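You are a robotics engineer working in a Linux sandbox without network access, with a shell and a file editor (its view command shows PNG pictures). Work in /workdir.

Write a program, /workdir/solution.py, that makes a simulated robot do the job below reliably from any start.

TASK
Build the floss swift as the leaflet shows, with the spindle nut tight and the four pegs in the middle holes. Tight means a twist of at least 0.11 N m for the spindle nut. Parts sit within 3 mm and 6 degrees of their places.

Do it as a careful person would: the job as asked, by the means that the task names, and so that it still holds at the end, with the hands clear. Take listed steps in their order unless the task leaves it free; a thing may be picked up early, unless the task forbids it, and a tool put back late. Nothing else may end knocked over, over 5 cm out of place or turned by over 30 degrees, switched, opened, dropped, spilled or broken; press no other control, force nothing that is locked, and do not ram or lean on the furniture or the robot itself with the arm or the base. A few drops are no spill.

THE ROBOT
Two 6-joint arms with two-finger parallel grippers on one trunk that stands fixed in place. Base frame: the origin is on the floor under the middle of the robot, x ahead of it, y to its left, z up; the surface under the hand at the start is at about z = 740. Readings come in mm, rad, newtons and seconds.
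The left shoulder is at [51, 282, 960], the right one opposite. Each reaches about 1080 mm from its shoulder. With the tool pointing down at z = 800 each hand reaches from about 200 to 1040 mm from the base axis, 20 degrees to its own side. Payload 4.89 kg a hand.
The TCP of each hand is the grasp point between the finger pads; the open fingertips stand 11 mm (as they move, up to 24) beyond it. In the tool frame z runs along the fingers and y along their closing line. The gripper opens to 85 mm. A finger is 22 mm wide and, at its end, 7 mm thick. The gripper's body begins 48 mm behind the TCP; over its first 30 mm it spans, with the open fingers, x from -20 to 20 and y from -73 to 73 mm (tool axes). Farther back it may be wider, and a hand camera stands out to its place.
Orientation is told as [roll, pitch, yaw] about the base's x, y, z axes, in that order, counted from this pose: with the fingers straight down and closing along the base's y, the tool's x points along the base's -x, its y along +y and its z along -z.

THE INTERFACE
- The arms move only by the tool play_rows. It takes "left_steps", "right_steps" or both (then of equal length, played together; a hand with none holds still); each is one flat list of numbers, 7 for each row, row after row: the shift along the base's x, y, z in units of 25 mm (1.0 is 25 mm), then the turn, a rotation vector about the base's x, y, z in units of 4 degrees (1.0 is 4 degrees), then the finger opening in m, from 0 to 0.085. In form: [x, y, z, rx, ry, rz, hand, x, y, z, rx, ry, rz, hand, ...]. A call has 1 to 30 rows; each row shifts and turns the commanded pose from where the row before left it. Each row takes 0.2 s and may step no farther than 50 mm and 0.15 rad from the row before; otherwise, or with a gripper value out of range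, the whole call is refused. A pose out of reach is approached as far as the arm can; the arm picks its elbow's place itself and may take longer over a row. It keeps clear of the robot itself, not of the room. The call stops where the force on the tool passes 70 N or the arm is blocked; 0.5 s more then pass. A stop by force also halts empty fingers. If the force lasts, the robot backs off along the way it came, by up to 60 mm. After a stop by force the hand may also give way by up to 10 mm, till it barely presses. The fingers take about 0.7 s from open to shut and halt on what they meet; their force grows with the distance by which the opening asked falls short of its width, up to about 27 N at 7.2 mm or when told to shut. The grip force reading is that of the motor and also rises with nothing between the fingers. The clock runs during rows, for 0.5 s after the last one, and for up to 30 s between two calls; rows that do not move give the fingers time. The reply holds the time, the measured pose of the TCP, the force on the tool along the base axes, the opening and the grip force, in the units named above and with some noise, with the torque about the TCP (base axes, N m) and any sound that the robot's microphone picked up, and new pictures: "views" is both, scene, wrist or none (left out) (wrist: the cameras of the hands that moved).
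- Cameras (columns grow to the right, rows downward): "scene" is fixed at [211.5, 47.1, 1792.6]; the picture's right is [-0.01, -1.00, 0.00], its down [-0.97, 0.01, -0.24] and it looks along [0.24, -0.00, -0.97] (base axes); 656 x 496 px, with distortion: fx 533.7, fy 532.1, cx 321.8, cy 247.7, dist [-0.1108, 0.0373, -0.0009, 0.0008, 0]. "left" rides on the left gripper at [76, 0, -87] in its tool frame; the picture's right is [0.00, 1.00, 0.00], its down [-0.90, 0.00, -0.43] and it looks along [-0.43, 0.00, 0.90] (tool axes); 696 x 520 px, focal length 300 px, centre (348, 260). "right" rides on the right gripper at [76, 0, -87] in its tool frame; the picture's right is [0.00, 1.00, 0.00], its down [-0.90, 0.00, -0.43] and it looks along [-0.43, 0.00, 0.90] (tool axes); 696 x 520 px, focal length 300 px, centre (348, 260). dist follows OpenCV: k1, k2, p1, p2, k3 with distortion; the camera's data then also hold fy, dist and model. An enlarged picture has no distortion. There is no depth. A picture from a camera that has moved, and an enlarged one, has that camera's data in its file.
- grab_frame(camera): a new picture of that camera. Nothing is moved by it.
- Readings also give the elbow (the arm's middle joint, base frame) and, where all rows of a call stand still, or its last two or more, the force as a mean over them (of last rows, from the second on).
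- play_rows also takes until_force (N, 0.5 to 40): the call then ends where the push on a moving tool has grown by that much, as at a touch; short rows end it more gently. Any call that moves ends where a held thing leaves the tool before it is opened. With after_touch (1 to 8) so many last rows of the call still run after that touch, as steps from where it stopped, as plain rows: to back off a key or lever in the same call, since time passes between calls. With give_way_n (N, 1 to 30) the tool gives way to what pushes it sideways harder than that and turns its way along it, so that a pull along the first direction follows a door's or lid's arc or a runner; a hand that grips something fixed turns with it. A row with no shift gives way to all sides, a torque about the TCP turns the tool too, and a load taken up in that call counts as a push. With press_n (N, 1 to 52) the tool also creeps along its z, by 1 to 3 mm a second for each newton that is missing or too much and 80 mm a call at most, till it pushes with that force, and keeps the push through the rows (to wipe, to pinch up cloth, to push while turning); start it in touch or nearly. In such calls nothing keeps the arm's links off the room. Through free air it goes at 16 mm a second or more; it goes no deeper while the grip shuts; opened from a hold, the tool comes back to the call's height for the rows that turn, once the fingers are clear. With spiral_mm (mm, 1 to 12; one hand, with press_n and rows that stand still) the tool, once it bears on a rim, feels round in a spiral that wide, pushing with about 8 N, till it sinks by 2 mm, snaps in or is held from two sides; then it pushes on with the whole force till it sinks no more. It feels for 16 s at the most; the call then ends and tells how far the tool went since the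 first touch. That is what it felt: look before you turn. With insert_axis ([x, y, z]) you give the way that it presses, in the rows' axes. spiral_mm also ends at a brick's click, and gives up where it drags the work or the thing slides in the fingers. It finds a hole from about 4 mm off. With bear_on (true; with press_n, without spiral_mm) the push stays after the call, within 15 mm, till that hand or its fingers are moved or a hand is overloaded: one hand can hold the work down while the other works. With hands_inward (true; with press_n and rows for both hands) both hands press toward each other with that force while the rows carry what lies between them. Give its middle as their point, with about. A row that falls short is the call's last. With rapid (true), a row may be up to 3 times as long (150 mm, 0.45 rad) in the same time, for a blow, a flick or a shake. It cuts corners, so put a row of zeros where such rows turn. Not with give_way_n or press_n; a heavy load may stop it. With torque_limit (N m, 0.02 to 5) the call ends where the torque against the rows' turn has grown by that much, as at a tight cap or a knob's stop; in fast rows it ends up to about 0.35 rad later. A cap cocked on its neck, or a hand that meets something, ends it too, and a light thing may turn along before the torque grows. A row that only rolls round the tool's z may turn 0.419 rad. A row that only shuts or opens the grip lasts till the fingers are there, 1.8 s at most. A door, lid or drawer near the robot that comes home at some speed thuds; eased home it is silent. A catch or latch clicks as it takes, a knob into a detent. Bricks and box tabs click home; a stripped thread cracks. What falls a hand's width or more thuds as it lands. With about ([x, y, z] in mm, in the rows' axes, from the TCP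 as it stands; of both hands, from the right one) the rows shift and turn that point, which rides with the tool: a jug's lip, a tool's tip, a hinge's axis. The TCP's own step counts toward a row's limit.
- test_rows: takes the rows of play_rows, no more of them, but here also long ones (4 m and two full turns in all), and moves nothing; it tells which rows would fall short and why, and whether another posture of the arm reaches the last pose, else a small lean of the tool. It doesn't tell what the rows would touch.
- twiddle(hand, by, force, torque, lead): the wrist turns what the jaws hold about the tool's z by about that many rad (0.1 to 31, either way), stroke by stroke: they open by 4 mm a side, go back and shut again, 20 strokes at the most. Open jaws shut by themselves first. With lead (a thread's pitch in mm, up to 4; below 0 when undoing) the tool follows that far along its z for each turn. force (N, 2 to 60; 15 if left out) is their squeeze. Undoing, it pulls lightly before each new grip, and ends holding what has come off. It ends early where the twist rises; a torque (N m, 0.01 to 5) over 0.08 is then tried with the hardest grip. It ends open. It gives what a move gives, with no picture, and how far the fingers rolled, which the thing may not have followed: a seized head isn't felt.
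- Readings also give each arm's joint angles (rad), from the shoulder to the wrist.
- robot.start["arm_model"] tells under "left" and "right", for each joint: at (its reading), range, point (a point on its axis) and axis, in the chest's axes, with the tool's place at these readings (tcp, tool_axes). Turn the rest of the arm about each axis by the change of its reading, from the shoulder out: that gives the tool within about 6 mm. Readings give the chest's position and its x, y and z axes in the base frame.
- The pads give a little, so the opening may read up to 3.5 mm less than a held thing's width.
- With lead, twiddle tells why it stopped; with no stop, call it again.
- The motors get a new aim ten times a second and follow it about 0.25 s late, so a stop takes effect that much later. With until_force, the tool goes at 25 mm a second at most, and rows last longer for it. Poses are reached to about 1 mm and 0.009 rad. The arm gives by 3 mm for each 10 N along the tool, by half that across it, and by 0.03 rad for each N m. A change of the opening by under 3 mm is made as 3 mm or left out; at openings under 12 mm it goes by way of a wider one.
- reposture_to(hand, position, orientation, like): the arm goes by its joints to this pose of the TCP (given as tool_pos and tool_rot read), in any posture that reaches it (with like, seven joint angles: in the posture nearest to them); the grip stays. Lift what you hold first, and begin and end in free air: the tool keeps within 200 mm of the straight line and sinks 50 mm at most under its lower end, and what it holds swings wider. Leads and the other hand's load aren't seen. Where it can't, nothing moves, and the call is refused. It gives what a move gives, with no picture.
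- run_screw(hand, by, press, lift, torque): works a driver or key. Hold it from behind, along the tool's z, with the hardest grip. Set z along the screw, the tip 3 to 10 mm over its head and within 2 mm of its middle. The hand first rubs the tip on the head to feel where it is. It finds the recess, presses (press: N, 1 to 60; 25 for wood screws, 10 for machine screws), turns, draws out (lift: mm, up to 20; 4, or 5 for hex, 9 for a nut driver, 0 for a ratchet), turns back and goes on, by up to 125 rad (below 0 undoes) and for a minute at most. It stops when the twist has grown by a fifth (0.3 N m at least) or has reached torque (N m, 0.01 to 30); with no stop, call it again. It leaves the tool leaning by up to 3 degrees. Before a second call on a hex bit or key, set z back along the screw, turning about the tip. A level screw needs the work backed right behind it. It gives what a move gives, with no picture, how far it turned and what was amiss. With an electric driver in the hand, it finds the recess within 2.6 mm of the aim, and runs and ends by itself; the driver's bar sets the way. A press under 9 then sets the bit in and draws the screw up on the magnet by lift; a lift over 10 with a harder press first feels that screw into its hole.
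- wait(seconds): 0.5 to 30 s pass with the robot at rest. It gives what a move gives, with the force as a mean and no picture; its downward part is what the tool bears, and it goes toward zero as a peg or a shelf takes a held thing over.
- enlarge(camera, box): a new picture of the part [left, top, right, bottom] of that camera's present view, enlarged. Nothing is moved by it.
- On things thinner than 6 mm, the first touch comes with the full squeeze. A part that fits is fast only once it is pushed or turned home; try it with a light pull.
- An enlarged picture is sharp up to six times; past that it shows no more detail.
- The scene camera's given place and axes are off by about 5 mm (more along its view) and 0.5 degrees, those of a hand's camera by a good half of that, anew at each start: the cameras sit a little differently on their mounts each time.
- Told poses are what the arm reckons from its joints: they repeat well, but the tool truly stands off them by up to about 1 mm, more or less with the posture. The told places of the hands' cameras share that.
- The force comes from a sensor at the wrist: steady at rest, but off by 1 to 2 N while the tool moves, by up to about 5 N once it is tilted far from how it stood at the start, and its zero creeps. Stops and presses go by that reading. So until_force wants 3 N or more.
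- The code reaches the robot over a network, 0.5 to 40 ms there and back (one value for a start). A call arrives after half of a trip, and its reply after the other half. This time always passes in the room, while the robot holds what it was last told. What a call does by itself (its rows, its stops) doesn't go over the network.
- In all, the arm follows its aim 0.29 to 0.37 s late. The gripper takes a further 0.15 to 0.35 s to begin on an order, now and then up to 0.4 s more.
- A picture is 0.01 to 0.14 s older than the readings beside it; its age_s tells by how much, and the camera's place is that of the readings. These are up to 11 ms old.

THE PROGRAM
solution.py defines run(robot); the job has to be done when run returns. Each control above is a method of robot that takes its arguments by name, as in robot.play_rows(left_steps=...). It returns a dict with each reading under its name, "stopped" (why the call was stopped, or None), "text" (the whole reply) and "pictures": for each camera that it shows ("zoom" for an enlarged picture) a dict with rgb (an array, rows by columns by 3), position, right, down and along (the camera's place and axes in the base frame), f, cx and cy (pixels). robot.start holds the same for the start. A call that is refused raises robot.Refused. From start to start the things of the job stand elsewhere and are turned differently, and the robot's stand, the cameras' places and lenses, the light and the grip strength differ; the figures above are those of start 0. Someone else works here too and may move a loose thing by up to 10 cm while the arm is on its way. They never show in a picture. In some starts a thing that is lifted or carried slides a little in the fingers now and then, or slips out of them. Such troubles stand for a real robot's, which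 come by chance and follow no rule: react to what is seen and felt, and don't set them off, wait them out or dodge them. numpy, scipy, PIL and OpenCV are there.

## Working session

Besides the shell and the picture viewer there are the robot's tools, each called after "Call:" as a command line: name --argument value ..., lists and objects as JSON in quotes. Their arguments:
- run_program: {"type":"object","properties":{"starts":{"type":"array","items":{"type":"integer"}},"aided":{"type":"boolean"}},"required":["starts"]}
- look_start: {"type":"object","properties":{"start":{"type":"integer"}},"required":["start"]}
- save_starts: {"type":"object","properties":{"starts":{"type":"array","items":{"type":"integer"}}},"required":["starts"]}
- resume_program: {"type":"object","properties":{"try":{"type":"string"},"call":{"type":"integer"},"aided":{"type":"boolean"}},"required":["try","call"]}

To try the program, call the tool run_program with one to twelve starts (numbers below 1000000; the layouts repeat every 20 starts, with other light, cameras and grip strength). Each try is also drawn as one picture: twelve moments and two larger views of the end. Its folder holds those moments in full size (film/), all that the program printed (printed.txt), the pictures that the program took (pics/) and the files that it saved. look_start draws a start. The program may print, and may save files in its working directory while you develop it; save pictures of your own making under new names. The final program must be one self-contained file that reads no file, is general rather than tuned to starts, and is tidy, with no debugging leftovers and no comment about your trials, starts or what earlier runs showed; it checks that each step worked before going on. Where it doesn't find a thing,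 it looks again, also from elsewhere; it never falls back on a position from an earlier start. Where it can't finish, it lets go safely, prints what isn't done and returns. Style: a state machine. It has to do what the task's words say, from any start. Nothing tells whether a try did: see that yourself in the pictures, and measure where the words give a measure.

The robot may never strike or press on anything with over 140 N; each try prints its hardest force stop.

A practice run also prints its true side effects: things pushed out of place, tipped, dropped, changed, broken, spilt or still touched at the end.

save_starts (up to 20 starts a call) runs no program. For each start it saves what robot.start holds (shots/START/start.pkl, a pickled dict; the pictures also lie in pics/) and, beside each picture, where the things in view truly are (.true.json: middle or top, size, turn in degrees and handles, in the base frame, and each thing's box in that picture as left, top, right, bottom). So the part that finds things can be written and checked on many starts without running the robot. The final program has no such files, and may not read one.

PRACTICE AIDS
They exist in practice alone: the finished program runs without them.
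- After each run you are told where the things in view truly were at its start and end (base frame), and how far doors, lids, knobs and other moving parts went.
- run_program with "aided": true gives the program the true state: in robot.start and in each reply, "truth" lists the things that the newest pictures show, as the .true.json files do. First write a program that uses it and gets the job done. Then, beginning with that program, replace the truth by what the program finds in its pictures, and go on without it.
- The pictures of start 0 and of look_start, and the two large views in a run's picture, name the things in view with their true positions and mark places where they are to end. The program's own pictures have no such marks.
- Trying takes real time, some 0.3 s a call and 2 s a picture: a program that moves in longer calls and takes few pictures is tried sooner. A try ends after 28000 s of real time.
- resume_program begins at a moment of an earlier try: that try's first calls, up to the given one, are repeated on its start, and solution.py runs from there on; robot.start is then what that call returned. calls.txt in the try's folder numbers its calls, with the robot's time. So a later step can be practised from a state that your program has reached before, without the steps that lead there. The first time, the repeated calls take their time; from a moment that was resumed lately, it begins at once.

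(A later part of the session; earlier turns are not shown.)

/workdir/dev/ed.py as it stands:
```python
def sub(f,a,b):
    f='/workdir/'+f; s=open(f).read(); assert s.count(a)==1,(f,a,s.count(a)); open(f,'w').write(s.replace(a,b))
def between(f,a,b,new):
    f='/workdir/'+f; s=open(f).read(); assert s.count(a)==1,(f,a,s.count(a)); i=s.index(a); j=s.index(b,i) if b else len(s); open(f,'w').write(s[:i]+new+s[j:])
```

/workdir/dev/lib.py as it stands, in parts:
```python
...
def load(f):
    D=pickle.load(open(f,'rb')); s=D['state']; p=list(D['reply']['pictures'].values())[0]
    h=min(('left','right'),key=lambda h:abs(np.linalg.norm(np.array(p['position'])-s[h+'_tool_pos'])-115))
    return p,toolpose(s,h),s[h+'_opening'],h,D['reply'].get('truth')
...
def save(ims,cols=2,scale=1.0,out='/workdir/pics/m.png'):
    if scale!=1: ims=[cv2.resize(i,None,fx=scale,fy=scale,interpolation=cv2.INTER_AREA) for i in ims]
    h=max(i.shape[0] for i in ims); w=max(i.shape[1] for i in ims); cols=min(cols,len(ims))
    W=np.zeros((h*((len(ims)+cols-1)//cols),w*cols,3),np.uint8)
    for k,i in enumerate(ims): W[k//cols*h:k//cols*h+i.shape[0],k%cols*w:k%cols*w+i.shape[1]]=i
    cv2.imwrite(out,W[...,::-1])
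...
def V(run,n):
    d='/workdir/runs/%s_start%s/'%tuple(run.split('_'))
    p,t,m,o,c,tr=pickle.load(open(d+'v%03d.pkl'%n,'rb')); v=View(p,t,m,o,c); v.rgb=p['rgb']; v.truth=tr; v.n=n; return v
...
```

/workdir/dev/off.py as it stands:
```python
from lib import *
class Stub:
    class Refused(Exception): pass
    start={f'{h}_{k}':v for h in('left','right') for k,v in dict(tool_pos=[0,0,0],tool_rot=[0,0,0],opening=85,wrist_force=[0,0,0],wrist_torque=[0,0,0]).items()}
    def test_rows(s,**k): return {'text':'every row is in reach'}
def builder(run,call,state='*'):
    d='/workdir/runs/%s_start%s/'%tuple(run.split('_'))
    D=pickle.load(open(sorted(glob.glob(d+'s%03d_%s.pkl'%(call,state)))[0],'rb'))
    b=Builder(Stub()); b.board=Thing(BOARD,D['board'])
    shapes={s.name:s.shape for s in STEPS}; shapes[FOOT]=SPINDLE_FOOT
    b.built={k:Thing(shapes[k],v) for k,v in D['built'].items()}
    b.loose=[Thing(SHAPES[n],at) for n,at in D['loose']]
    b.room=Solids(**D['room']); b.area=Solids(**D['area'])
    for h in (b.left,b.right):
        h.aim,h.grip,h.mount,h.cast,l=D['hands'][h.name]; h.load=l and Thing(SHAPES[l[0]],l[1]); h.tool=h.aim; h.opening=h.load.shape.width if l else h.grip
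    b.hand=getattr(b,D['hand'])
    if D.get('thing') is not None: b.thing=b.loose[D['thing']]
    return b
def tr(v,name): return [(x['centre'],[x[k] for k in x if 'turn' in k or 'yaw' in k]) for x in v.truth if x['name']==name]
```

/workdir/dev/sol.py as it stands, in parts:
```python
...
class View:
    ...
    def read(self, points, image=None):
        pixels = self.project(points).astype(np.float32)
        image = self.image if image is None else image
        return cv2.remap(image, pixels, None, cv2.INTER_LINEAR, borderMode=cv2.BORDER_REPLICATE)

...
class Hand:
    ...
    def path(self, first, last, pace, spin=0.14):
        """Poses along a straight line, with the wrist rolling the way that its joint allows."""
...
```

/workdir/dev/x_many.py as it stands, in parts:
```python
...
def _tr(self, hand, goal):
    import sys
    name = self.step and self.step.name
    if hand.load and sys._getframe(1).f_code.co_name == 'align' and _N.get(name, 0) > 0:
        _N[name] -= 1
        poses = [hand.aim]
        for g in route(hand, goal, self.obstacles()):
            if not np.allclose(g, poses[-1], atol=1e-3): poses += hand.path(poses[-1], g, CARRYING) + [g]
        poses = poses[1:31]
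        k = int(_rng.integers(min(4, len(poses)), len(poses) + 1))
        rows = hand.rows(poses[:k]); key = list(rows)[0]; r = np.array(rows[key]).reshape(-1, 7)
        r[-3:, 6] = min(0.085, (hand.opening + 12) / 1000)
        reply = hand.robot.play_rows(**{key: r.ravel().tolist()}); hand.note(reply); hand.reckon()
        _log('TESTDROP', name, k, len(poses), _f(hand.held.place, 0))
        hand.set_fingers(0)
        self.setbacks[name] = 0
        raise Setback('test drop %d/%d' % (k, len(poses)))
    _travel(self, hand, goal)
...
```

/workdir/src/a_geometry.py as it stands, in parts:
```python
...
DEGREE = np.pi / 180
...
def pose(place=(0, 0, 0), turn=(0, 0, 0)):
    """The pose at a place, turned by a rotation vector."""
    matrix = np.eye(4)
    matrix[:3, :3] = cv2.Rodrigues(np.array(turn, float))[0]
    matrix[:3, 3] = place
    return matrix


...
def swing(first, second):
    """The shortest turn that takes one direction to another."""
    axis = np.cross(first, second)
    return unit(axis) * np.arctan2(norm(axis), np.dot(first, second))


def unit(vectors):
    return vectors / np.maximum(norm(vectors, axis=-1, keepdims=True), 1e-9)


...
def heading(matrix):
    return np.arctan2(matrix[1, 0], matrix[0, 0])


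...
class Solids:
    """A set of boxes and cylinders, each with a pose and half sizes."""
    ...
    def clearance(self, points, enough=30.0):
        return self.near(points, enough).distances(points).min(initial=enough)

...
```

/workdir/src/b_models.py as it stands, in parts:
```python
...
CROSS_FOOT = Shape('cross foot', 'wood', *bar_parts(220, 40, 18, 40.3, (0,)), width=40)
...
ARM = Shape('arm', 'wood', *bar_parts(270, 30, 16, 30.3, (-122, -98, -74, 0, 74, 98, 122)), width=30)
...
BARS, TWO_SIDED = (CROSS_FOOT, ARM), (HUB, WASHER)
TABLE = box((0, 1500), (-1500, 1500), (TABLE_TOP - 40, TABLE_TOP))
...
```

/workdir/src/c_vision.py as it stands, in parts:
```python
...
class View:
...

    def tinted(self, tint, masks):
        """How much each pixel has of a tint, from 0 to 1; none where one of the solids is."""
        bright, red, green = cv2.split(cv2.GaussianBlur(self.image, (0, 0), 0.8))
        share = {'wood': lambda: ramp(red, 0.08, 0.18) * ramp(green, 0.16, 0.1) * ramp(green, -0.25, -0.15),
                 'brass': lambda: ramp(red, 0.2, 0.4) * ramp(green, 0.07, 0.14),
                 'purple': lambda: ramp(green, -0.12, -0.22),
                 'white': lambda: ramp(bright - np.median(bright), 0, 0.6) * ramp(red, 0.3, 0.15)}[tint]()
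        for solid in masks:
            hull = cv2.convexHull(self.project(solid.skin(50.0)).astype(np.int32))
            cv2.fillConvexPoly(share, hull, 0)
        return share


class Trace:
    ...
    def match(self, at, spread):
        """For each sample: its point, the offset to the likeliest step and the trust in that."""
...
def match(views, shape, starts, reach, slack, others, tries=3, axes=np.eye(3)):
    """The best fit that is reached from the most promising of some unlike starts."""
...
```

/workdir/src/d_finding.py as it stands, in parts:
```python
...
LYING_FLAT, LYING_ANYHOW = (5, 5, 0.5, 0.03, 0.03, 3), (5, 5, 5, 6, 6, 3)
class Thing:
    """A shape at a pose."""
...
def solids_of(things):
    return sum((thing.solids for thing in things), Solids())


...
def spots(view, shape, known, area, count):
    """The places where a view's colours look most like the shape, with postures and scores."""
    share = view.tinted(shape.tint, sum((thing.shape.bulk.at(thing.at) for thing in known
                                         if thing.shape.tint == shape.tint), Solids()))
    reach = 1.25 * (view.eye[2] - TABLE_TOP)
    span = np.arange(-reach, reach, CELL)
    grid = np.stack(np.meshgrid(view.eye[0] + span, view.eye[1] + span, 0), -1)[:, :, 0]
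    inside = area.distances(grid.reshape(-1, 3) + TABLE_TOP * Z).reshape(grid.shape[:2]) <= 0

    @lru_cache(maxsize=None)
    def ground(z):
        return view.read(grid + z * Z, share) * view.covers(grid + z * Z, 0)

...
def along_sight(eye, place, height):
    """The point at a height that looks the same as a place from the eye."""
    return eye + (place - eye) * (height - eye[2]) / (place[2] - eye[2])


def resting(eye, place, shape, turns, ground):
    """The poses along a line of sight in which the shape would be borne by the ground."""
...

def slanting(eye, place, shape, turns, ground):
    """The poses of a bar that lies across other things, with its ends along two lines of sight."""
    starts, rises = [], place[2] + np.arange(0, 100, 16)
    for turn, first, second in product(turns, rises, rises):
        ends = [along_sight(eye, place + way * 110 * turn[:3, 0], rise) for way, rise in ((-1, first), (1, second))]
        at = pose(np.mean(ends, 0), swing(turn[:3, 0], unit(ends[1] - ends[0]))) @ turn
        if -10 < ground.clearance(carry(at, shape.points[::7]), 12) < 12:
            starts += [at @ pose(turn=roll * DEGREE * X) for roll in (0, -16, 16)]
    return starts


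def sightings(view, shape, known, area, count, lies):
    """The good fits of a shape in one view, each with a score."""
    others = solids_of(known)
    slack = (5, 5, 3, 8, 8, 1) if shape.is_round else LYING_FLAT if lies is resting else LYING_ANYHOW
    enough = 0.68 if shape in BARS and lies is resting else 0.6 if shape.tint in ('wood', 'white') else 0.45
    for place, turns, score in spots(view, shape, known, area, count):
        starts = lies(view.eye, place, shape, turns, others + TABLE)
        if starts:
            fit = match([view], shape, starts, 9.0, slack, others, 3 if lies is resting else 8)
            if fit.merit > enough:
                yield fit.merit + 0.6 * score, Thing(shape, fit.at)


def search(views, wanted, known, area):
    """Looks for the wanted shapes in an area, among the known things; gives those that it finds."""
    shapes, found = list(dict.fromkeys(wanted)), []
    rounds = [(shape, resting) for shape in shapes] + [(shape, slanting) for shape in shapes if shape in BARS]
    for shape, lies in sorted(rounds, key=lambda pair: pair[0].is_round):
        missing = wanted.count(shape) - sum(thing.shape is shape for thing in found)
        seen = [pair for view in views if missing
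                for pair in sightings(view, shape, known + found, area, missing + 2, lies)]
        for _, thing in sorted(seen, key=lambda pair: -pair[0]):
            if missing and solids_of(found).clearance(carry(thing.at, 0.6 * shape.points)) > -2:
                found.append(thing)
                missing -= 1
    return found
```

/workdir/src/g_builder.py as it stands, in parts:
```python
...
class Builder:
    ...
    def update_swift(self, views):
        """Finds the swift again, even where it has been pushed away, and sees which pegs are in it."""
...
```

Call:
run_program --starts '[220,221,222,223,224,225]' --aided true

```text
start 220: the program ran to its end; ended at 139 s after 114 calls; force stops 0; side effects: none; picture: runs/042_start220/film.png
truly, at the start (base frame, mm): cross foot middle [495.0, 295.0, 758.0], turned 0.0 degrees; wooden hub middle [538.0, -267.0, 764.0], turned -32.0 degrees; nylon washer middle [490.0, -175.0, 760.0], turned -90.0 degrees; nylon washer middle [570.0, -175.0, 760.0], turned -90.0 degrees; swift arm middle [503.0, 365.0, 757.0], turned 0.0 degrees; swift arm middle [503.0, 430.0, 757.0], turned 0.0 degrees; swift peg middle [405.0, -95.0, 790.0], turned -90.0 degrees; swift peg middle [465.0, -95.0, 790.0], turned -90.0 degrees; swift peg middle [525.0, -95.0, 790.0], turned -90.0 degrees; swift peg middle [585.0, -95.0, 790.0], turned -90.0 degrees; spindle nut middle [391.0, -141.0, 756.0], turned -129.0 degrees; spindle foot middle [500.0, 100.0, 791.0], turned -90.0 degrees; swift leaflet middle [819.0, 166.0, 873.0], turned -85.0 degrees; floss swift board middle [495.0, 100.0, 752.0], turned -90.0 degrees
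truly, at the end (base frame, mm): cross foot middle [514.0, 146.0, 776.0], turned -1.0 degrees; wooden hub middle [538.0, -267.0, 764.0], turned -32.0 degrees; nylon washer middle [490.0, -175.0, 760.0], turned -90.0 degrees; nylon washer middle [570.0, -175.0, 760.0], turned -90.0 degrees; swift arm middle [503.0, 365.0, 757.0], turned 0.0 degrees; swift arm middle [503.0, 430.0, 757.0], turned 0.0 degrees; swift peg middle [405.0, -95.0, 790.0], turned -90.0 degrees; swift peg middle [465.0, -95.0, 790.0], turned -90.0 degrees; swift peg middle [525.0, -95.0, 790.0], turned -90.0 degrees; swift peg middle [585.0, -95.0, 790.0], turned -90.0 degrees; spindle nut middle [391.0, -141.0, 756.0], turned -129.0 degrees; spindle foot middle [501.0, 99.0, 791.0], turned -90.0 degrees; floss swift board middle [495.0, 100.0, 752.0], turned -90.0 degrees
cross foot: test drop 16/17
cross foot: the part is nowhere to be seen
cross foot: the part is nowhere to be seen
cross foot: the part is nowhere to be seen
cross foot: the part is nowhere to be seen
Not done: cross foot, hub, lower washer, lower arm, upper arm, upper washer, spindle nut, first peg, second peg, third peg, fourth peg

start 221: the program ran to its end; ended at 373 s after 263 calls; force stops 0; side effects: none; picture: runs/042_start221/film.png
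truly, at the start (base frame, mm): cross foot middle [495.0, 245.0, 758.0], turned 0.0 degrees; wooden hub middle [466.0, -316.0, 764.0], turned -82.0 degrees; nylon washer middle [490.0, -225.0, 760.0], turned -90.0 degrees; nylon washer middle [570.0, -225.0, 760.0], turned -90.0 degrees; swift arm middle [503.0, 315.0, 757.0], turned 0.0 degrees; swift arm middle [503.0, 380.0, 757.0], turned 0.0 degrees; swift peg middle [405.0, -145.0, 790.0], turned -90.0 degrees; swift peg middle [465.0, -145.0, 790.0], turned -90.0 degrees; swift peg middle [525.0, -145.0, 790.0], turned -90.0 degrees; swift peg middle [585.0, -145.0, 790.0], turned -90.0 degrees; spindle nut middle [391.0, -345.0, 747.0], turned 63.0 degrees; spindle foot middle [500.0, 50.0, 791.0], turned -90.0 degrees; swift leaflet middle [815.0, 101.0, 873.0], turned -76.0 degrees; floss swift board middle [495.0, 50.0, 752.0], turned -90.0 degrees; folded teal t-shirt middle [540.0, -674.0, 771.0], turned -89.0 degrees; folded teal t-shirt middle [550.0, -670.0, 750.0], turned -91.0 degrees
truly, at the end (base frame, mm): cross foot middle [502.0, 49.0, 758.0], turned -2.0 degrees; wooden hub middle [503.0, 49.0, 782.0], turned -85.0 degrees; nylon washer middle [502.0, 49.0, 799.0], turned -92.0 degrees; nylon washer middle [570.0, -225.0, 760.0], turned -90.0 degrees; swift arm middle [514.0, 134.0, 775.0], turned 56.0 degrees; swift arm middle [503.0, 380.0, 757.0], turned 0.0 degrees; swift peg middle [405.0, -145.0, 790.0], turned -90.0 degrees; swift peg middle [465.0, -145.0, 790.0], turned -90.0 degrees; swift peg middle [525.0, -145.0, 790.0], turned -90.0 degrees; swift peg middle [585.0, -145.0, 790.0], turned -90.0 degrees; spindle nut middle [391.0, -345.0, 747.0], turned 63.0 degrees;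 spindle foot middle [502.0, 49.0, 791.0], turned -92.0 degrees; floss swift board middle [495.0, 50.0, 752.0], turned -90.0 degrees
cross foot: test drop 4/17
cross foot: test drop 11/17
cross foot: test drop 9/13
cross foot: test drop 10/10
lower arm: test drop 16/19
lower arm: the part is nowhere to be seen
lower arm: the part is nowhere to be seen
lower arm: the part is nowhere to be seen
lower arm: the part is nowhere to be seen
Not done: lower arm, upper arm, upper washer, spindle nut, first peg, second peg, third peg, fourth peg

start 222: the program ran to its end; ended at 175 s after 91 calls; force stops 0; side effects: none; picture: runs/042_start222/film.png
truly, at the start (base frame, mm): cross foot middle [395.0, 295.0, 758.0], turned 0.0 degrees; wooden hub middle [425.0, -232.0, 764.0], turned -17.0 degrees; nylon washer middle [390.0, -175.0, 760.0], turned -90.0 degrees; nylon washer middle [470.0, -175.0, 760.0], turned -90.0 degrees; swift arm middle [403.0, 365.0, 757.0], turned 0.0 degrees; swift arm middle [403.0, 430.0, 757.0], turned 0.0 degrees; swift peg middle [305.0, -95.0, 790.0], turned -90.0 degrees; swift peg middle [365.0, -95.0, 790.0], turned -90.0 degrees; swift peg middle [425.0, -95.0, 790.0], turned -90.0 degrees; swift peg middle [485.0, -95.0, 790.0], turned -90.0 degrees; spindle nut middle [333.0, -177.0, 756.0], turned 54.0 degrees; swift leaflet middle [734.0, 79.0, 873.0], turned -81.0 degrees; teal t-shirt middle [815.0, -456.0, 768.0], its own corners (two of the hem, then the upper outer ends) [[752.0, -438.0, 742.0], [781.0, -525.0, 742.0], [811.0, -552.0, 741.0], [771.0, -374.0, 741.0]], the middle of its top edge [915.0, -477.0, 742.0], 20% lying open; spindle foot middle [400.0, 100.0, 791.0], turned -90.0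 degrees; floss swift board middle [395.0, 100.0, 752.0], turned -90.0 degrees
truly, at the end (base frame, mm): cross foot middle [412.0, 103.0, 778.0], turned -3.0 degrees; wooden hub middle [425.0, -232.0, 764.0], turned -17.0 degrees; nylon washer middle [390.0, -175.0, 760.0], turned -90.0 degrees; nylon washer middle [470.0, -175.0, 760.0], turned -90.0 degrees; swift arm middle [403.0, 365.0, 757.0], turned 0.0 degrees; swift arm middle [403.0, 430.0, 757.0], turned 0.0 degrees; swift peg middle [305.0, -95.0, 790.0], turned -90.0 degrees; swift peg middle [365.0, -95.0, 790.0], turned -90.0 degrees; swift peg middle [425.0, -95.0, 790.0], turned -90.0 degrees; swift peg middle [485.0, -95.0, 790.0], turned -90.0 degrees; spindle nut middle [333.0, -177.0, 756.0], turned 54.0 degrees; folded teal t-shirt middle [440.0, -625.0, 771.0], turned -89.0 degrees; folded teal t-shirt middle [450.0, -621.0, 750.0], turned -91.0 degrees
cross foot: test drop 5/17
cross foot: test drop 13/16
cross foot: the cross foot is not where it was expected
cross foot: the cross foot is not where it was expected
cross foot: the cross foot is not where it was expected
cross foot: the cross foot is not where it was expected
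Not done: cross foot, hub, lower washer, lower arm, upper arm, upper washer, spindle nut, first peg, second peg, third peg, fourth peg

start 223: the program ran to its end; ended at 136 s after 114 calls; force stops 0; side effects: none; picture: runs/042_start223/film.png
truly, at the start (base frame, mm): cross foot middle [545.0, 195.0, 758.0], turned 0.0 degrees; wooden hub middle [488.0, -390.0, 759.0], turned 83.0 degrees; nylon washer middle [540.0, -275.0, 760.0], turned -90.0 degrees; nylon washer middle [620.0, -275.0, 760.0], turned -90.0 degrees; swift arm middle [553.0, 265.0, 757.0], turned 0.0 degrees; swift arm middle [553.0, 330.0, 757.0], turned 0.0 degrees; swift peg middle [455.0, -195.0, 790.0], turned -90.0 degrees; swift peg middle [515.0, -195.0, 790.0], turned -90.0 degrees; swift peg middle [575.0, -195.0, 790.0], turned -90.0 degrees; swift peg middle [635.0, -195.0, 790.0], turned -90.0 degrees; spindle nut middle [395.0, -254.0, 756.0], turned 48.0 degrees; spindle foot middle [550.0, 0.0, 791.0], turned -90.0 degrees; swift leaflet middle [873.0, -26.0, 873.0], turned -106.0 degrees; floss swift board middle [545.0, 0.0, 752.0], turned -90.0 degrees
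truly, at the end (base frame, mm): cross foot middle [536.0, 172.0, 758.0], turned 8.0 degrees; wooden hub middle [488.0, -390.0, 759.0], turned 83.0 degrees; nylon washer middle [540.0, -275.0, 760.0], turned -90.0 degrees; nylon washer middle [620.0, -275.0, 760.0], turned -90.0 degrees; swift arm middle [553.0, 265.0, 757.0], turned 0.0 degrees; swift arm middle [553.0, 330.0, 757.0], turned 0.0 degrees; swift peg middle [455.0, -195.0, 790.0], turned -90.0 degrees; swift peg middle [515.0, -195.0, 790.0], turned -90.0 degrees; swift peg middle [575.0, -195.0, 790.0], turned -90.0 degrees; swift peg middle [635.0, -195.0, 790.0], turned -90.0 degrees; spindle nut middle [395.0, -254.0, 756.0], turned 48.0 degrees; spindle foot middle [550.0, 0.0, 791.0], turned -90.0 degrees; floss swift board middle [545.0, 0.0, 752.0], turned -90.0 degrees
cross foot: test drop 9/17
cross foot: the part is nowhere to be seen
cross foot: the part is nowhere to be seen
cross foot: the part is nowhere to be seen
cross foot: the part is nowhere to be seen
Not done: cross foot, hub, lower washer, lower arm, upper arm, upper washer, spindle nut, first peg, second peg, third peg, fourth peg

start 224: the program ran to its end; ended at 207 s after 156 calls; force stops 0; side effects: none; picture: runs/042_start224/film.png
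truly, at the start (base frame, mm): cross foot middle [545.0, 195.0, 758.0], turned 0.0 degrees; wooden hub middle [477.0, -387.0, 760.0], turned 73.0 degrees; nylon washer middle [540.0, -275.0, 760.0], turned -90.0 degrees; nylon washer middle [620.0, -275.0, 760.0], turned -90.0 degrees; swift arm middle [553.0, 265.0, 757.0], turned 0.0 degrees; swift arm middle [553.0, 330.0, 757.0], turned 0.0 degrees; swift peg middle [455.0, -195.0, 790.0], turned -90.0 degrees; swift peg middle [515.0, -195.0, 790.0], turned -90.0 degrees; swift peg middle [575.0, -195.0, 790.0], turned -90.0 degrees; swift peg middle [635.0, -195.0, 790.0], turned -90.0 degrees; spindle nut middle [397.0, -278.0, 756.0], turned 171.0 degrees; spindle foot middle [550.0, 0.0, 791.0], turned -90.0 degrees; floss swift board middle [545.0, 0.0, 752.0], turned -90.0 degrees; swift leaflet middle [856.0, -80.0, 873.0], turned -101.0 degrees
truly, at the end (base frame, mm): cross foot middle [554.0, -30.0, 776.0], turned -6.0 degrees; wooden hub middle [477.0, -387.0, 760.0], turned 73.0 degrees; nylon washer middle [540.0, -275.0, 760.0], turned -90.0 degrees; nylon washer middle [620.0, -275.0, 760.0], turned -90.0 degrees; swift arm middle [553.0, 265.0, 757.0], turned 0.0 degrees; swift arm middle [553.0, 330.0, 757.0], turned 0.0 degrees; swift peg middle [455.0, -195.0, 790.0], turned -90.0 degrees; swift peg middle [515.0, -195.0, 790.0], turned -90.0 degrees; swift peg middle [575.0, -195.0, 790.0], turned -90.0 degrees; swift peg middle [635.0, -195.0, 790.0], turned -90.0 degrees; spindle nut middle [397.0, -278.0, 756.0], turned 171.0 degrees; spindle foot middle [550.0, 2.0, 791.0], turned -90.0 degrees; floss swift board middle [545.0, 0.0, 752.0], turned -90.0 degrees
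cross foot: test drop 6/17
cross foot: test drop 11/16
cross foot: test drop 12/12
cross foot: the part is nowhere to be seen
cross foot: the part is nowhere to be seen
cross foot: the part is nowhere to be seen
cross foot: the part is nowhere to be seen
Not done: cross foot, hub, lower washer, lower arm, upper arm, upper washer, spindle nut, first peg, second peg, third peg, fourth peg

start 225: the program ran to its end; ended at 518 s after 353 calls; force stops 0; side effects: none; picture: runs/042_start225/film.png
truly, at the start (base frame, mm): cross foot middle [595.0, 295.0, 758.0], turned 0.0 degrees; wooden hub middle [465.0, -155.0, 764.0], turned -143.0 degrees; nylon washer middle [590.0, -175.0, 760.0], turned -90.0 degrees; nylon washer middle [670.0, -175.0, 760.0], turned -90.0 degrees; swift arm middle [603.0, 365.0, 757.0], turned 0.0 degrees; swift arm middle [603.0, 430.0, 757.0], turned 0.0 degrees; swift peg middle [505.0, -95.0, 790.0], turned -90.0 degrees; swift peg middle [565.0, -95.0, 790.0], turned -90.0 degrees; swift peg middle [625.0, -95.0, 790.0], turned -90.0 degrees; swift peg middle [685.0, -95.0, 790.0], turned -90.0 degrees; spindle nut middle [455.0, -277.0, 751.0], turned 6.0 degrees; spindle foot middle [600.0, 100.0, 791.0], turned -90.0 degrees; floss swift board middle [595.0, 100.0, 752.0], turned -90.0 degrees
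truly, at the end (base frame, mm): cross foot middle [611.0, 99.0, 758.0], turned -6.0 degrees; wooden hub middle [611.0, 99.0, 782.0], turned -149.0 degrees; nylon washer middle [611.0, 99.0, 799.0], turned -94.0 degrees; nylon washer middle [670.0, -175.0, 760.0], turned -90.0 degrees; swift arm middle [661.0, 113.0, 773.0], turned 86.0 degrees; swift arm middle [603.0, 430.0, 757.0], turned 0.0 degrees; swift peg middle [505.0, -95.0, 790.0], turned -90.0 degrees; swift peg middle [565.0, -95.0, 790.0], turned -90.0 degrees; swift peg middle [625.0, -95.0, 790.0], turned -90.0 degrees; swift peg middle [685.0, -95.0, 790.0], turned -90.0 degrees; spindle nut middle [455.0, -277.0, 751.0], turned 6.0 degrees; spindle foot middle [611.0, 99.0, 791.0], turned -96.0 degrees; floss swift board middle [595.0, 100.0, 752.0], turned -90.0 degrees
cross foot: test drop 14/17
cross foot: test drop 4/11
cross foot: test drop 5/11
cross foot: test drop 7/10
lower arm: test drop 7/19
lower arm: test drop 4/19
lower arm: test drop 13/20
lower arm: test drop 4/15
lower arm: test drop 15/15
lower arm: the part is nowhere to be seen
lower arm: the part is nowhere to be seen
lower arm: the part is nowhere to be seen
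lower arm: the part is nowhere to be seen
Not done: lower arm, upper arm, upper washer, spindle nut, first peg, second peg, third peg, fourth peg
```

```bash
cd /workdir/dev; cat > t.py <<'E'
from off import *
import re
ims=[]
for s in range(220,226):
    run='042_%d'%s
    txt=open('/workdir/runs/042_start%d/log.txt'%s).read()
    txt=txt[txt.rindex('TESTDROP'):]
    m=re.search(r'v \[(\d+), (\d+)\]',txt); a=int(m.group(1))
    print(s,txt.split('\n')[0],a)
    v=V(run,a); ims.append(cv2.resize(v.rgb[:400,60:660],None,fx=1.1,fy=1.1))
save(ims,3,0.9)
E
python t.py
```

```text
220 TESTDROP cross foot 16 17 [500 63 853] 32
221 TESTDROP lower arm 16 19 [521 85 851] 181
222 TESTDROP cross foot 13 16 [400 97 846] 53
223 TESTDROP cross foot 9 17 [548 78 825] 32
224 TESTDROP cross foot 12 12 [550 -38 855] 74
225 TESTDROP lower arm 15 15 [637 97 852] 271
```

View /workdir/pics/m.png

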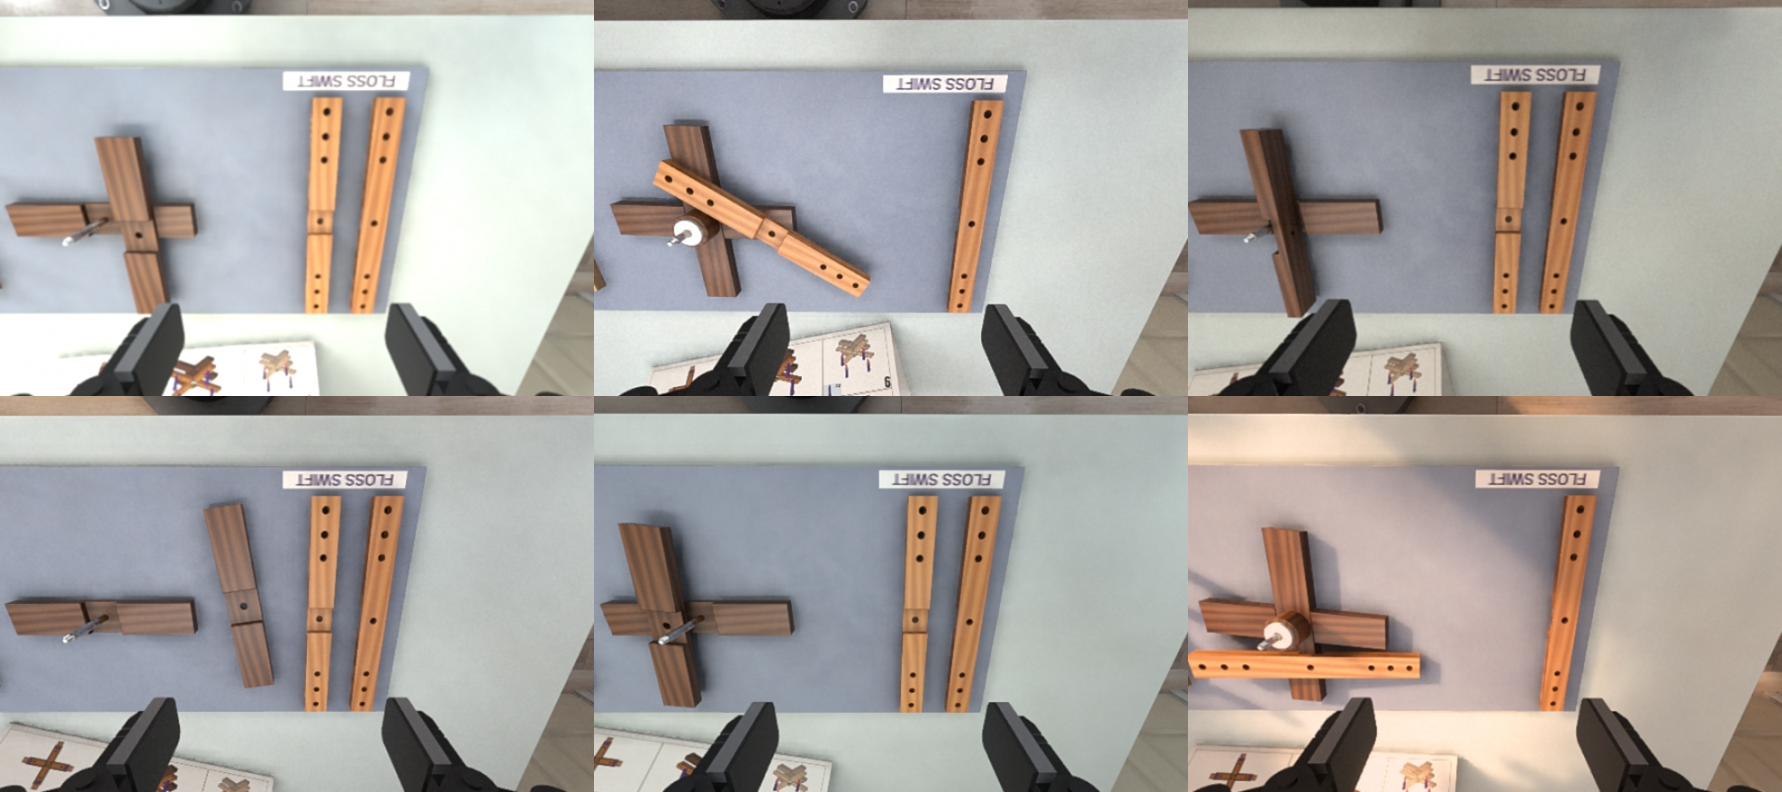

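```bash
cd /workdir/dev; for s in 220 221 222 223 224 225; do echo == $s; tac ../runs/042_start$s/log.txt | sed '/TESTDROP/q' | tac | grep 'search\| m[0-9]' | head -5 | cut -c1-170; done; cat > t.py <<'E'
from off import *
run='042_221'; a=181
B=builder(run,178,'survey') if glob.glob('/workdir/runs/042_start221/s178_survey*') else None
print(sorted(glob.glob('/workdir/runs/042_start221/s1[78]*')))
vs=[V(run,a),V(run,a+1)]
known=[B.board]+list(B.built.values())
for v in vs:
    for place,turns,score in spots(v,ARM,known,B.area,4):
        print(place,np.degrees(heading(turns[0])),score,len(resting(v.eye,place,ARM,turns,solids_of(known)+TABLE)),len(slanting(v.eye,place,ARM,turns,solids_of(known)+TABLE)))
E
python t.py; python - <<'E'
import pickle
s=pickle.load(open('/workdir/shots/0/start.pkl','rb')) if __import__('os').path.exists('/workdir/shots/0/start.pkl') else None
for h in ('left',):
    for j in s['arm_model'][h]['joints'] if 'joints' in s['arm_model'][h] else s['arm_model'][h].items(): print(j)
E
```

```text
== 220
      m3 spindle foot v [32, 33] merit 0.65 seen 492 [501.2 99.5 756.2] tilt [0.0 0.0] up yaw 89.5 d [1.2 -1.8 -1.4] err [0.2 0.5 -1.8] 0.45s
      search v [32, 33] 11 4.1s cross foo[515 146 774]0 arm[503 367 757]0 arm[503 432 757]179 hub[539 -268 762]0 washer[490 -176 761]6 washer[573 -177 756]19 spindle n[39
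      search v [36, 37] 0 0.0s
      search v [40, 41] 0 0.0s
      search v [44, 45] 0 0.0s
== 221
      m31 feet v [181, 182] merit 0.75 seen 746 [502.0 49.2 758.5] tilt [0.0 0.0] up yaw 88.3 d [-0.0 -0.1 0.5] err [0.0 0.2 0.5] 0.37s
      search v [181, 182] 8 5.8s arm[503 380 757]179 arm[520 154 759]166 washer[571 -225 760]3 spindle n[390 -344 749]21 peg[405 -145 792]0 peg[468 -144 789]3 peg[590 -14
      search v [185, 186] 0 0.0s
      search v [189, 190] 0 0.0s
      search v [193, 194] 0 0.0s
== 222
      m6 spindle foot v [53, 54] merit 0.66 seen 575 [400.9 98.8 757.5] tilt [0.0 0.0] up yaw 90.3 d [0.4 -1.6 -0.1] err [0.9 -0.2 -0.5] 0.50s
      search v [53, 54] 11 12.6s arm[402 430 757]179 arm[402 365 757]0 cross foo[413 115 762]163 hub[425 -233 764]0 washer[389 -175 762]15 washer[470 -176 759]2 spindle n
      m7 cross foot v [57] merit 0.39 seen 88 [421.4 116.6 757.9] tilt [-5.0 1.1] dn yaw -3.8 d [8.5 2.1 -4.5] err [9.4 13.6 -20.1] 0.05s
      search v [58] 1 1.8s
      m8 spindle foot v [63, 64] merit 0.61 seen 574 [401.1 99.7 757.7] tilt [0.0 0.0] up yaw 90.4 d [0.2 0.9 0.1] err [1.1 0.7 -0.3] 0.48s
== 223
      m3 spindle foot v [32, 33] merit 0.86 seen 491 [550.8 -1.1 757.4] tilt [-0.0 0.0] up yaw 90.1 d [0.8 -0.3 -0.3] err [0.8 -1.1 -0.6] 0.41s
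      search v [32, 33] 11 3.6s cross foo[536 171 758]0 arm[553 264 757]0 arm[553 329 757]179 hub[489 -392 757]12 washer[541 -276 762]15 washer[622 -276 759]1 spindle n[3
      search v [36, 37] 0 0.0s
      search v [40, 41] 0 0.0s
      search v [44, 45] 0 0.0s
== 224
      m9 spindle foot v [74, 75] merit 0.69 seen 576 [550.2 1.4 759.0] tilt [0.0 0.0] up yaw 90.1 d [0.7 1.8 0.1] err [0.2 -0.6 1.0] 0.47s
      search v [74, 75] 11 4.4s cross foo[555 -30 775]0 arm[553 329 758]179 arm[553 264 757]0 hub[477 -388 758]16 washer[540 -275 762]16 washer[618 -274 765]1 spindle n[3
      search v [78, 79] 0 0.0s
      search v [82, 83] 0 0.0s
      search v [86, 87] 0 0.0s
== 225
      m44 feet v [271, 272] merit 0.81 seen 733 [611.5 99.4 757.8] tilt [-0.0 0.0] up yaw 84.2 d [0.0 -0.6 0.8] err [0.5 0.4 -0.2] 0.40s
      search v [271, 272] 8 10.3s arm[603 431 756]179 arm[661 113 773]173 washer[673 -176 756]15 spindle n[456 -278 751]52 peg[506 -95 790]0 peg[566 -95 789]0 peg[627 -95
      search v [275, 276] 0 0.0s
      search v [279, 280] 0 0.0s
      search v [283, 284] 0 0.0s
['/workdir/runs/042_start221/s172_align.pkl', '/workdir/runs/042_start221/s175_recover.pkl', '/workdir/runs/042_start221/s178_survey.pkl']
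[506.57 381.8  757.  ] 0.0 0.9982506 6 342
[350.57 381.8  757.  ] 0.0 0.450088 6 306
[650.57 381.8  757.  ] 0.0 0.44846398 6 270
[596.57 675.8  757.  ] 0.0 0.4276075 6 246
[528.79 167.29 757.  ] 55.0 0.5773333 12 621
('at', [0.06231, -0.10071, 0.0, 1.77989, 1.67953, 1.5694, 0.0637])
('range', [[-2.96706, 2.96706], [-1.65806, 1.95477], [0.0, 0.0], [0.03491, 2.86234], [-1.15192, 4.76475], [-2.96706, 2.96706], [-3.05433, 3.05433]])
('point', [[60.0, 420.0, 0.0], [51.4, 282.3, 0.0], [51.4, 282.3, 0.0], [17.0, 415.7, 422.9], [405.9, 391.4, 380.4], [398.0, 264.6, 380.4], [497.8, 258.3, 280.5]])
('axis', [[0.0, 0.0, -1.0], [0.0623, 0.9981, 0.0], [0.0, 0.0, 0.0], [0.0623, 0.9981, 0.0], [-0.0623, -0.9981, 0.0], [0.9981, -0.0623, 0.0003], [-0.0002, 0.0014, 1.0]])
('slides', [False, False, False, False, False, False, False])
('tcp', [497.8, 258.1, 138.4])
('tool_axes', [[-1.0, -0.0013, -0.0002], [-0.0013, 1.0, -0.0014], [0.0002, -0.0014, -1.0]])
```

```bash
cd /workdir; python - <<'E'
import sys; sys.path.insert(0,'dev')
from ed import *
sub('src/c_vision.py','''    def tinted(self, tint, masks):
        """How much each pixel has of a tint, from 0 to 1; none where one of the solids is."""''','''    def tinted(self, tint, masks, masked):
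        """How much each pixel has of a tint, from 0 to 1; the given share where one of the solids is."""''')
sub('src/c_vision.py','cv2.fillConvexPoly(share, hull, 0)','cv2.fillConvexPoly(share, hull, masked)')
sub('src/d_finding.py','''    share = view.tinted(shape.tint, sum((thing.shape.bulk.at(thing.at) for thing in known
                                         if thing.shape.tint == shape.tint), Solids()))
''','''    alike = sum((thing.shape.bulk.at(thing.at) for thing in known if thing.shape.tint == shape.tint), Solids())
    share = view.tinted(shape.tint, alike, 0.45 if shape in BARS else 0)
''')
between('src/d_finding.py','def slanting(','def search(','''def slanting(eye, place, shape, turns, ground):
    """The poses of a bar that leans on other things or lies on its side, with its ends along two lines of sight."""
    starts, rises = [], place[2] + np.arange(0, 100, 16)
    for turn, first, second in product(turns, rises, rises):
        ends = [along_sight(eye, place + way * 110 * turn[:3, 0], rise) for way, rise in ((-1, first), (1, second))]
        at = pose(np.mean(ends, 0), swing(turn[:3, 0], unit(ends[1] - ends[0]))) @ turn
        gap = ground.clearance(np.array(ends) + np.diff(ends, axis=0) * [[-0.1], [0.1]] * 0 if False else np.linspace(*ends, 20))
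        if 0 < gap < 28:
            starts += [at @ pose(turn=roll * DEGREE * X) for roll in range(-90, 90, 18)]
    return starts


def sightings(view, shape, known, area, count, lies):
    """The good fits of a shape in one view, each with a score."""
    others = solids_of(known)
    slack = (5, 5, 3, 8, 8, 1) if shape.is_round else LYING_FLAT if lies is resting else LYING_ANYHOW
    enough = 0.68 if shape in BARS else 0.6 if shape.tint in ('wood', 'white') else 0.45
    for place, turns, score in spots(view, shape, known, area, count):
        starts = lies(view.eye, place, shape, turns, others + TABLE)
        if starts:
            fit = match([view], shape, starts, 9.0, slack, others, 3 if lies is resting else 12)
            if fit.merit > enough:
                yield fit.merit + 0.6 * score, Thing(shape, fit.at)


''')
sub('src/d_finding.py',"ground.clearance(np.array(ends) + np.diff(ends, axis=0) * [[-0.1], [0.1]] * 0 if False else np.linspace(*ends, 20))","ground.clearance(np.linspace(*ends, 20))")
E
cd dev; cat > t.py <<'E'
from off import *
import re
for run,a,shape in (('042_221',181,ARM),('042_222',53,CROSS_FOOT),('042_225',271,ARM),('042_220',32,CROSS_FOOT),('042_224',74,CROSS_FOOT),('040_216',119,ARM),('040_216',212,ARM)):
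    c=max(int(f.split('/')[-1][1:4]) for f in glob.glob('/workdir/runs/%s_start%s/s*_survey.pkl'%tuple(run.split('_'))) if int(f.split('/')[-1][1:4])<a)
    B=builder(run,c,'survey'); vs=[V(run,a),V(run,a+1)]; B.left.load=B.right.load=None
    rest=[x for x in B.loose if x.shape in BARS]; B.loose=[]
    B.update_swift(vs)
    known=[B.board]+list(B.built.values())+rest
    print(run,tr(vs[0],'swift arm' if shape is ARM else 'cross foot'))
    for v in vs:
        others=solids_of(known)
        for place,turns,score in spots(v,shape,known,B.area,3):
            out=[]
            for lies in (resting,slanting):
                t=time.time(); st=lies(v.eye,place,shape,turns,others+TABLE)
                if not st: continue
                f=match([v],shape,st,9.0,LYING_FLAT if lies is resting else LYING_ANYHOW,others,3 if lies is resting else 12)
                out.append('n%d %.1fs m%.2f %s %s'%(len(st),time.time()-t,f.merit,f.at[:3,3].round(),np.degrees(Rotation.from_matrix(f.at[:3,:3]).as_euler('ZYX')).round()))
            print('  ',place[:2].round(),'%.2f'%score,*out,sep=' | ')
E
python t.py
```

```text
042_221 [([514.0, 134.0, 775.0], [56.0]), ([503.0, 380.0, 757.0], [0.0])]
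   | [507. 379.] | 0.45 | n12 0.1s m0.60 [494. 376. 770.] [   0.    0. -180.] | n1200 3.4s m0.69 [495. 367. 817.] [  8.  22. -69.]
   | [597. 676.] | 0.43 | n6 0.1s m0.28 [609. 693. 748.] [  -0.    0. -180.] | n780 2.6s m0.77 [575. 645. 781.] [-19. -17. -40.]
   | [529. 167.] | 0.61 | n12 0.2s m0.54 [526. 154. 776.] [56.  0.  0.] | n2440 7.5s m0.74 [518. 151. 790.] [ 59.  14. -76.]
042_222 [([412.0, 103.0, 778.0], [-3.0])]
   | [415.  89.] | 0.69 | n18 0.1s m0.42 [413.  92. 758.] [  -3.   -0. -180.] | n1920 5.2s m0.81 [413. 101. 775.] [-3. -1. 89.]
   | [532.  80.] | 0.48 | n6 0.1s m0.35 [525.  85. 758.] [176.  -0. 180.] | n1980 4.5s m0.67 [476. 140. 829.] [-180.    5.  124.]
   | [523. 734.] | 0.47 | n6 0.1s m0.31 [524. 749. 749.] [  0.   0. 180.] | n780 2.4s m0.68 [493. 702. 791.] [ -28.  -23. -127.]
   | [415. 117.] | 0.68 | n18 0.1s m0.47 [412. 108. 767.] [ 176.    0. -180.] | n2200 6.2s m0.81 [412. 104. 775.] [176.   1.  89.]
   | [535. 111.] | 0.47 | n6 0.1s m0.30 [530. 107. 758.] [176.  -0. 180.] | n2240 5.1s m0.56 [503.  91. 792.] [ 157.   24. -130.]
042_225 [([661.0, 113.0, 773.0], [86.0]), ([603.0, 430.0, 757.0], [0.0])]
   | [779. 728.] | 0.52 | n6 0.1s m0.29 [790. 744. 748.] [  -0.   -0. -180.] | n780 2.4s m0.74 [757. 671. 804.] [ 24.  20. 142.]
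   | [671. 110.] | 0.49 | n18 0.2s m0.63 [660. 117. 775.] [ 90.   0. 180.] | n2760 8.1s m0.91 [661. 113. 773.] [ 86.   7. 180.]
   | [608. 431.] | 0.44 | n12 0.1s m0.63 [594. 427. 770.] [  -0.    0. -180.] | n1200 3.4s m0.66 [597. 425. 777.] [   1.    6. -177.]
   | [673. 119.] | 0.54 | n18 0.1s m0.56 [663. 120. 772.] [ 90.  -0. 180.] | n2760 7.9s m0.88 [662. 113. 774.] [ 86.   7. 179.]
   | [397.  71.] | 0.46 | n6 0.1s m0.33 [385.  75. 748.] [90.  0.  0.] | n780 2.3s m0.89 [394.  57. 765.] [ 88.  -6. -77.]
   | [ 394. -253.] | 0.45 | n6 0.1s m0.44 [ 381. -258.  748.] [  90.    0. -180.] | n780 2.0s m0.83 [ 403. -251.  805.] [ 84. -24. 104.]
042_220 [([514.0, 146.0, 776.0], [-1.0])]
   | [516. 138.] | 0.73 | n18 0.1s m0.76 [515. 146. 774.] [-1. -0.  0.] | n1380 3.6s m0.76 [515. 146. 774.] [-0. -1.  0.]
   | [537. 432.] | 0.43 | n12 0.1s m0.36 [517. 433. 772.] [  -0.    0. -180.] | n1200 3.1s m0.56 [514. 415. 805.] [  6.  20. 106.]
   | [537. 369.] | 0.41 | n12 0.1s m0.52 [517. 370. 772.] [   0.    0. -180.] | n1200 3.1s m0.56 [508. 366. 824.] [   2.   19. -175.]
   | [514. 155.] | 0.51 | n18 0.1s m0.76 [516. 147. 773.] [-1. -0.  0.] | n2720 7.1s m0.77 [515. 146. 773.] [-1. -1.  1.]
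   | [496. -94.] | 0.42 | n12 0.1s m0.54 [495. -91. 772.] [  -0.   -0. -180.] | n1200 3.3s m0.58 [495. -94. 791.] [ -0.   0. -89.]
042_224 [([554.0, -30.0, 776.0], [-6.0])]
   | [557. -47.] | 0.50 | n24 0.1s m0.42 [555. -29. 774.] [-3. -0. -0.] | n2420 6.7s m0.78 [555. -33. 775.] [-6. -0.  0.]
   | [533. 328.] | 0.41 | n24 0.1s m0.49 [529. 330. 773.] [  -0.    0. -180.] | n1200 3.3s m0.67 [524. 321. 808.] [  -0.   -1. -175.]
   | [559. -22.] | 0.55 | n24 0.1s m0.42 [554. -34. 775.] [  -3.   -0. -180.] | n1320 3.8s m0.50 [554. -32. 774.] [-4. -0.  6.]
   | [ 547. -196.] | 0.40 | n24 0.1s m0.52 [ 545. -190.  775.] [   0.   -0. -180.] | n1200 3.5s m0.59 [ 546. -203.  819.] [ 1. 16. 92.]
040_216 [([602.0, 172.0, 773.0], [46.0]), ([603.0, 380.0, 757.0], [0.0])]
   | [606. 171.] | 0.60 | n24 0.2s m0.57 [605. 169. 757.] [48.  0. -0.] | n1380 5.2s m0.91 [600. 172. 773.] [46.  6. -7.]
   | [606. 381.] | 0.45 | n18 0.1s m0.59 [593. 376. 770.] [  -0.    0. -180.] | n1200 3.4s m0.64 [594. 377. 766.] [  -0.   -1. -179.]
   | [603. 188.] | 0.68 | n12 0.1s m0.55 [608. 177. 775.] [ 42.   0. 180.] | n1500 5.3s m0.90 [603. 176. 769.] [45.  6. -5.]
040_216 [([604.0, 171.0, 775.0], [49.0]), ([530.0, 258.0, 774.0], [-90.0])]
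   | [615. 177.] | 0.51 | n18 0.2s m0.92 [603. 172. 775.] [49.  0. -0.] | n1920 6.7s m0.92 [603. 172. 774.] [49.  0. -0.]
   | [619. 201.] | 0.59 | n24 0.2s m0.87 [604. 173. 773.] [49. -0.  0.] | n1480 5.0s m0.87 [604. 173. 773.] [49. -0.  1.]
```

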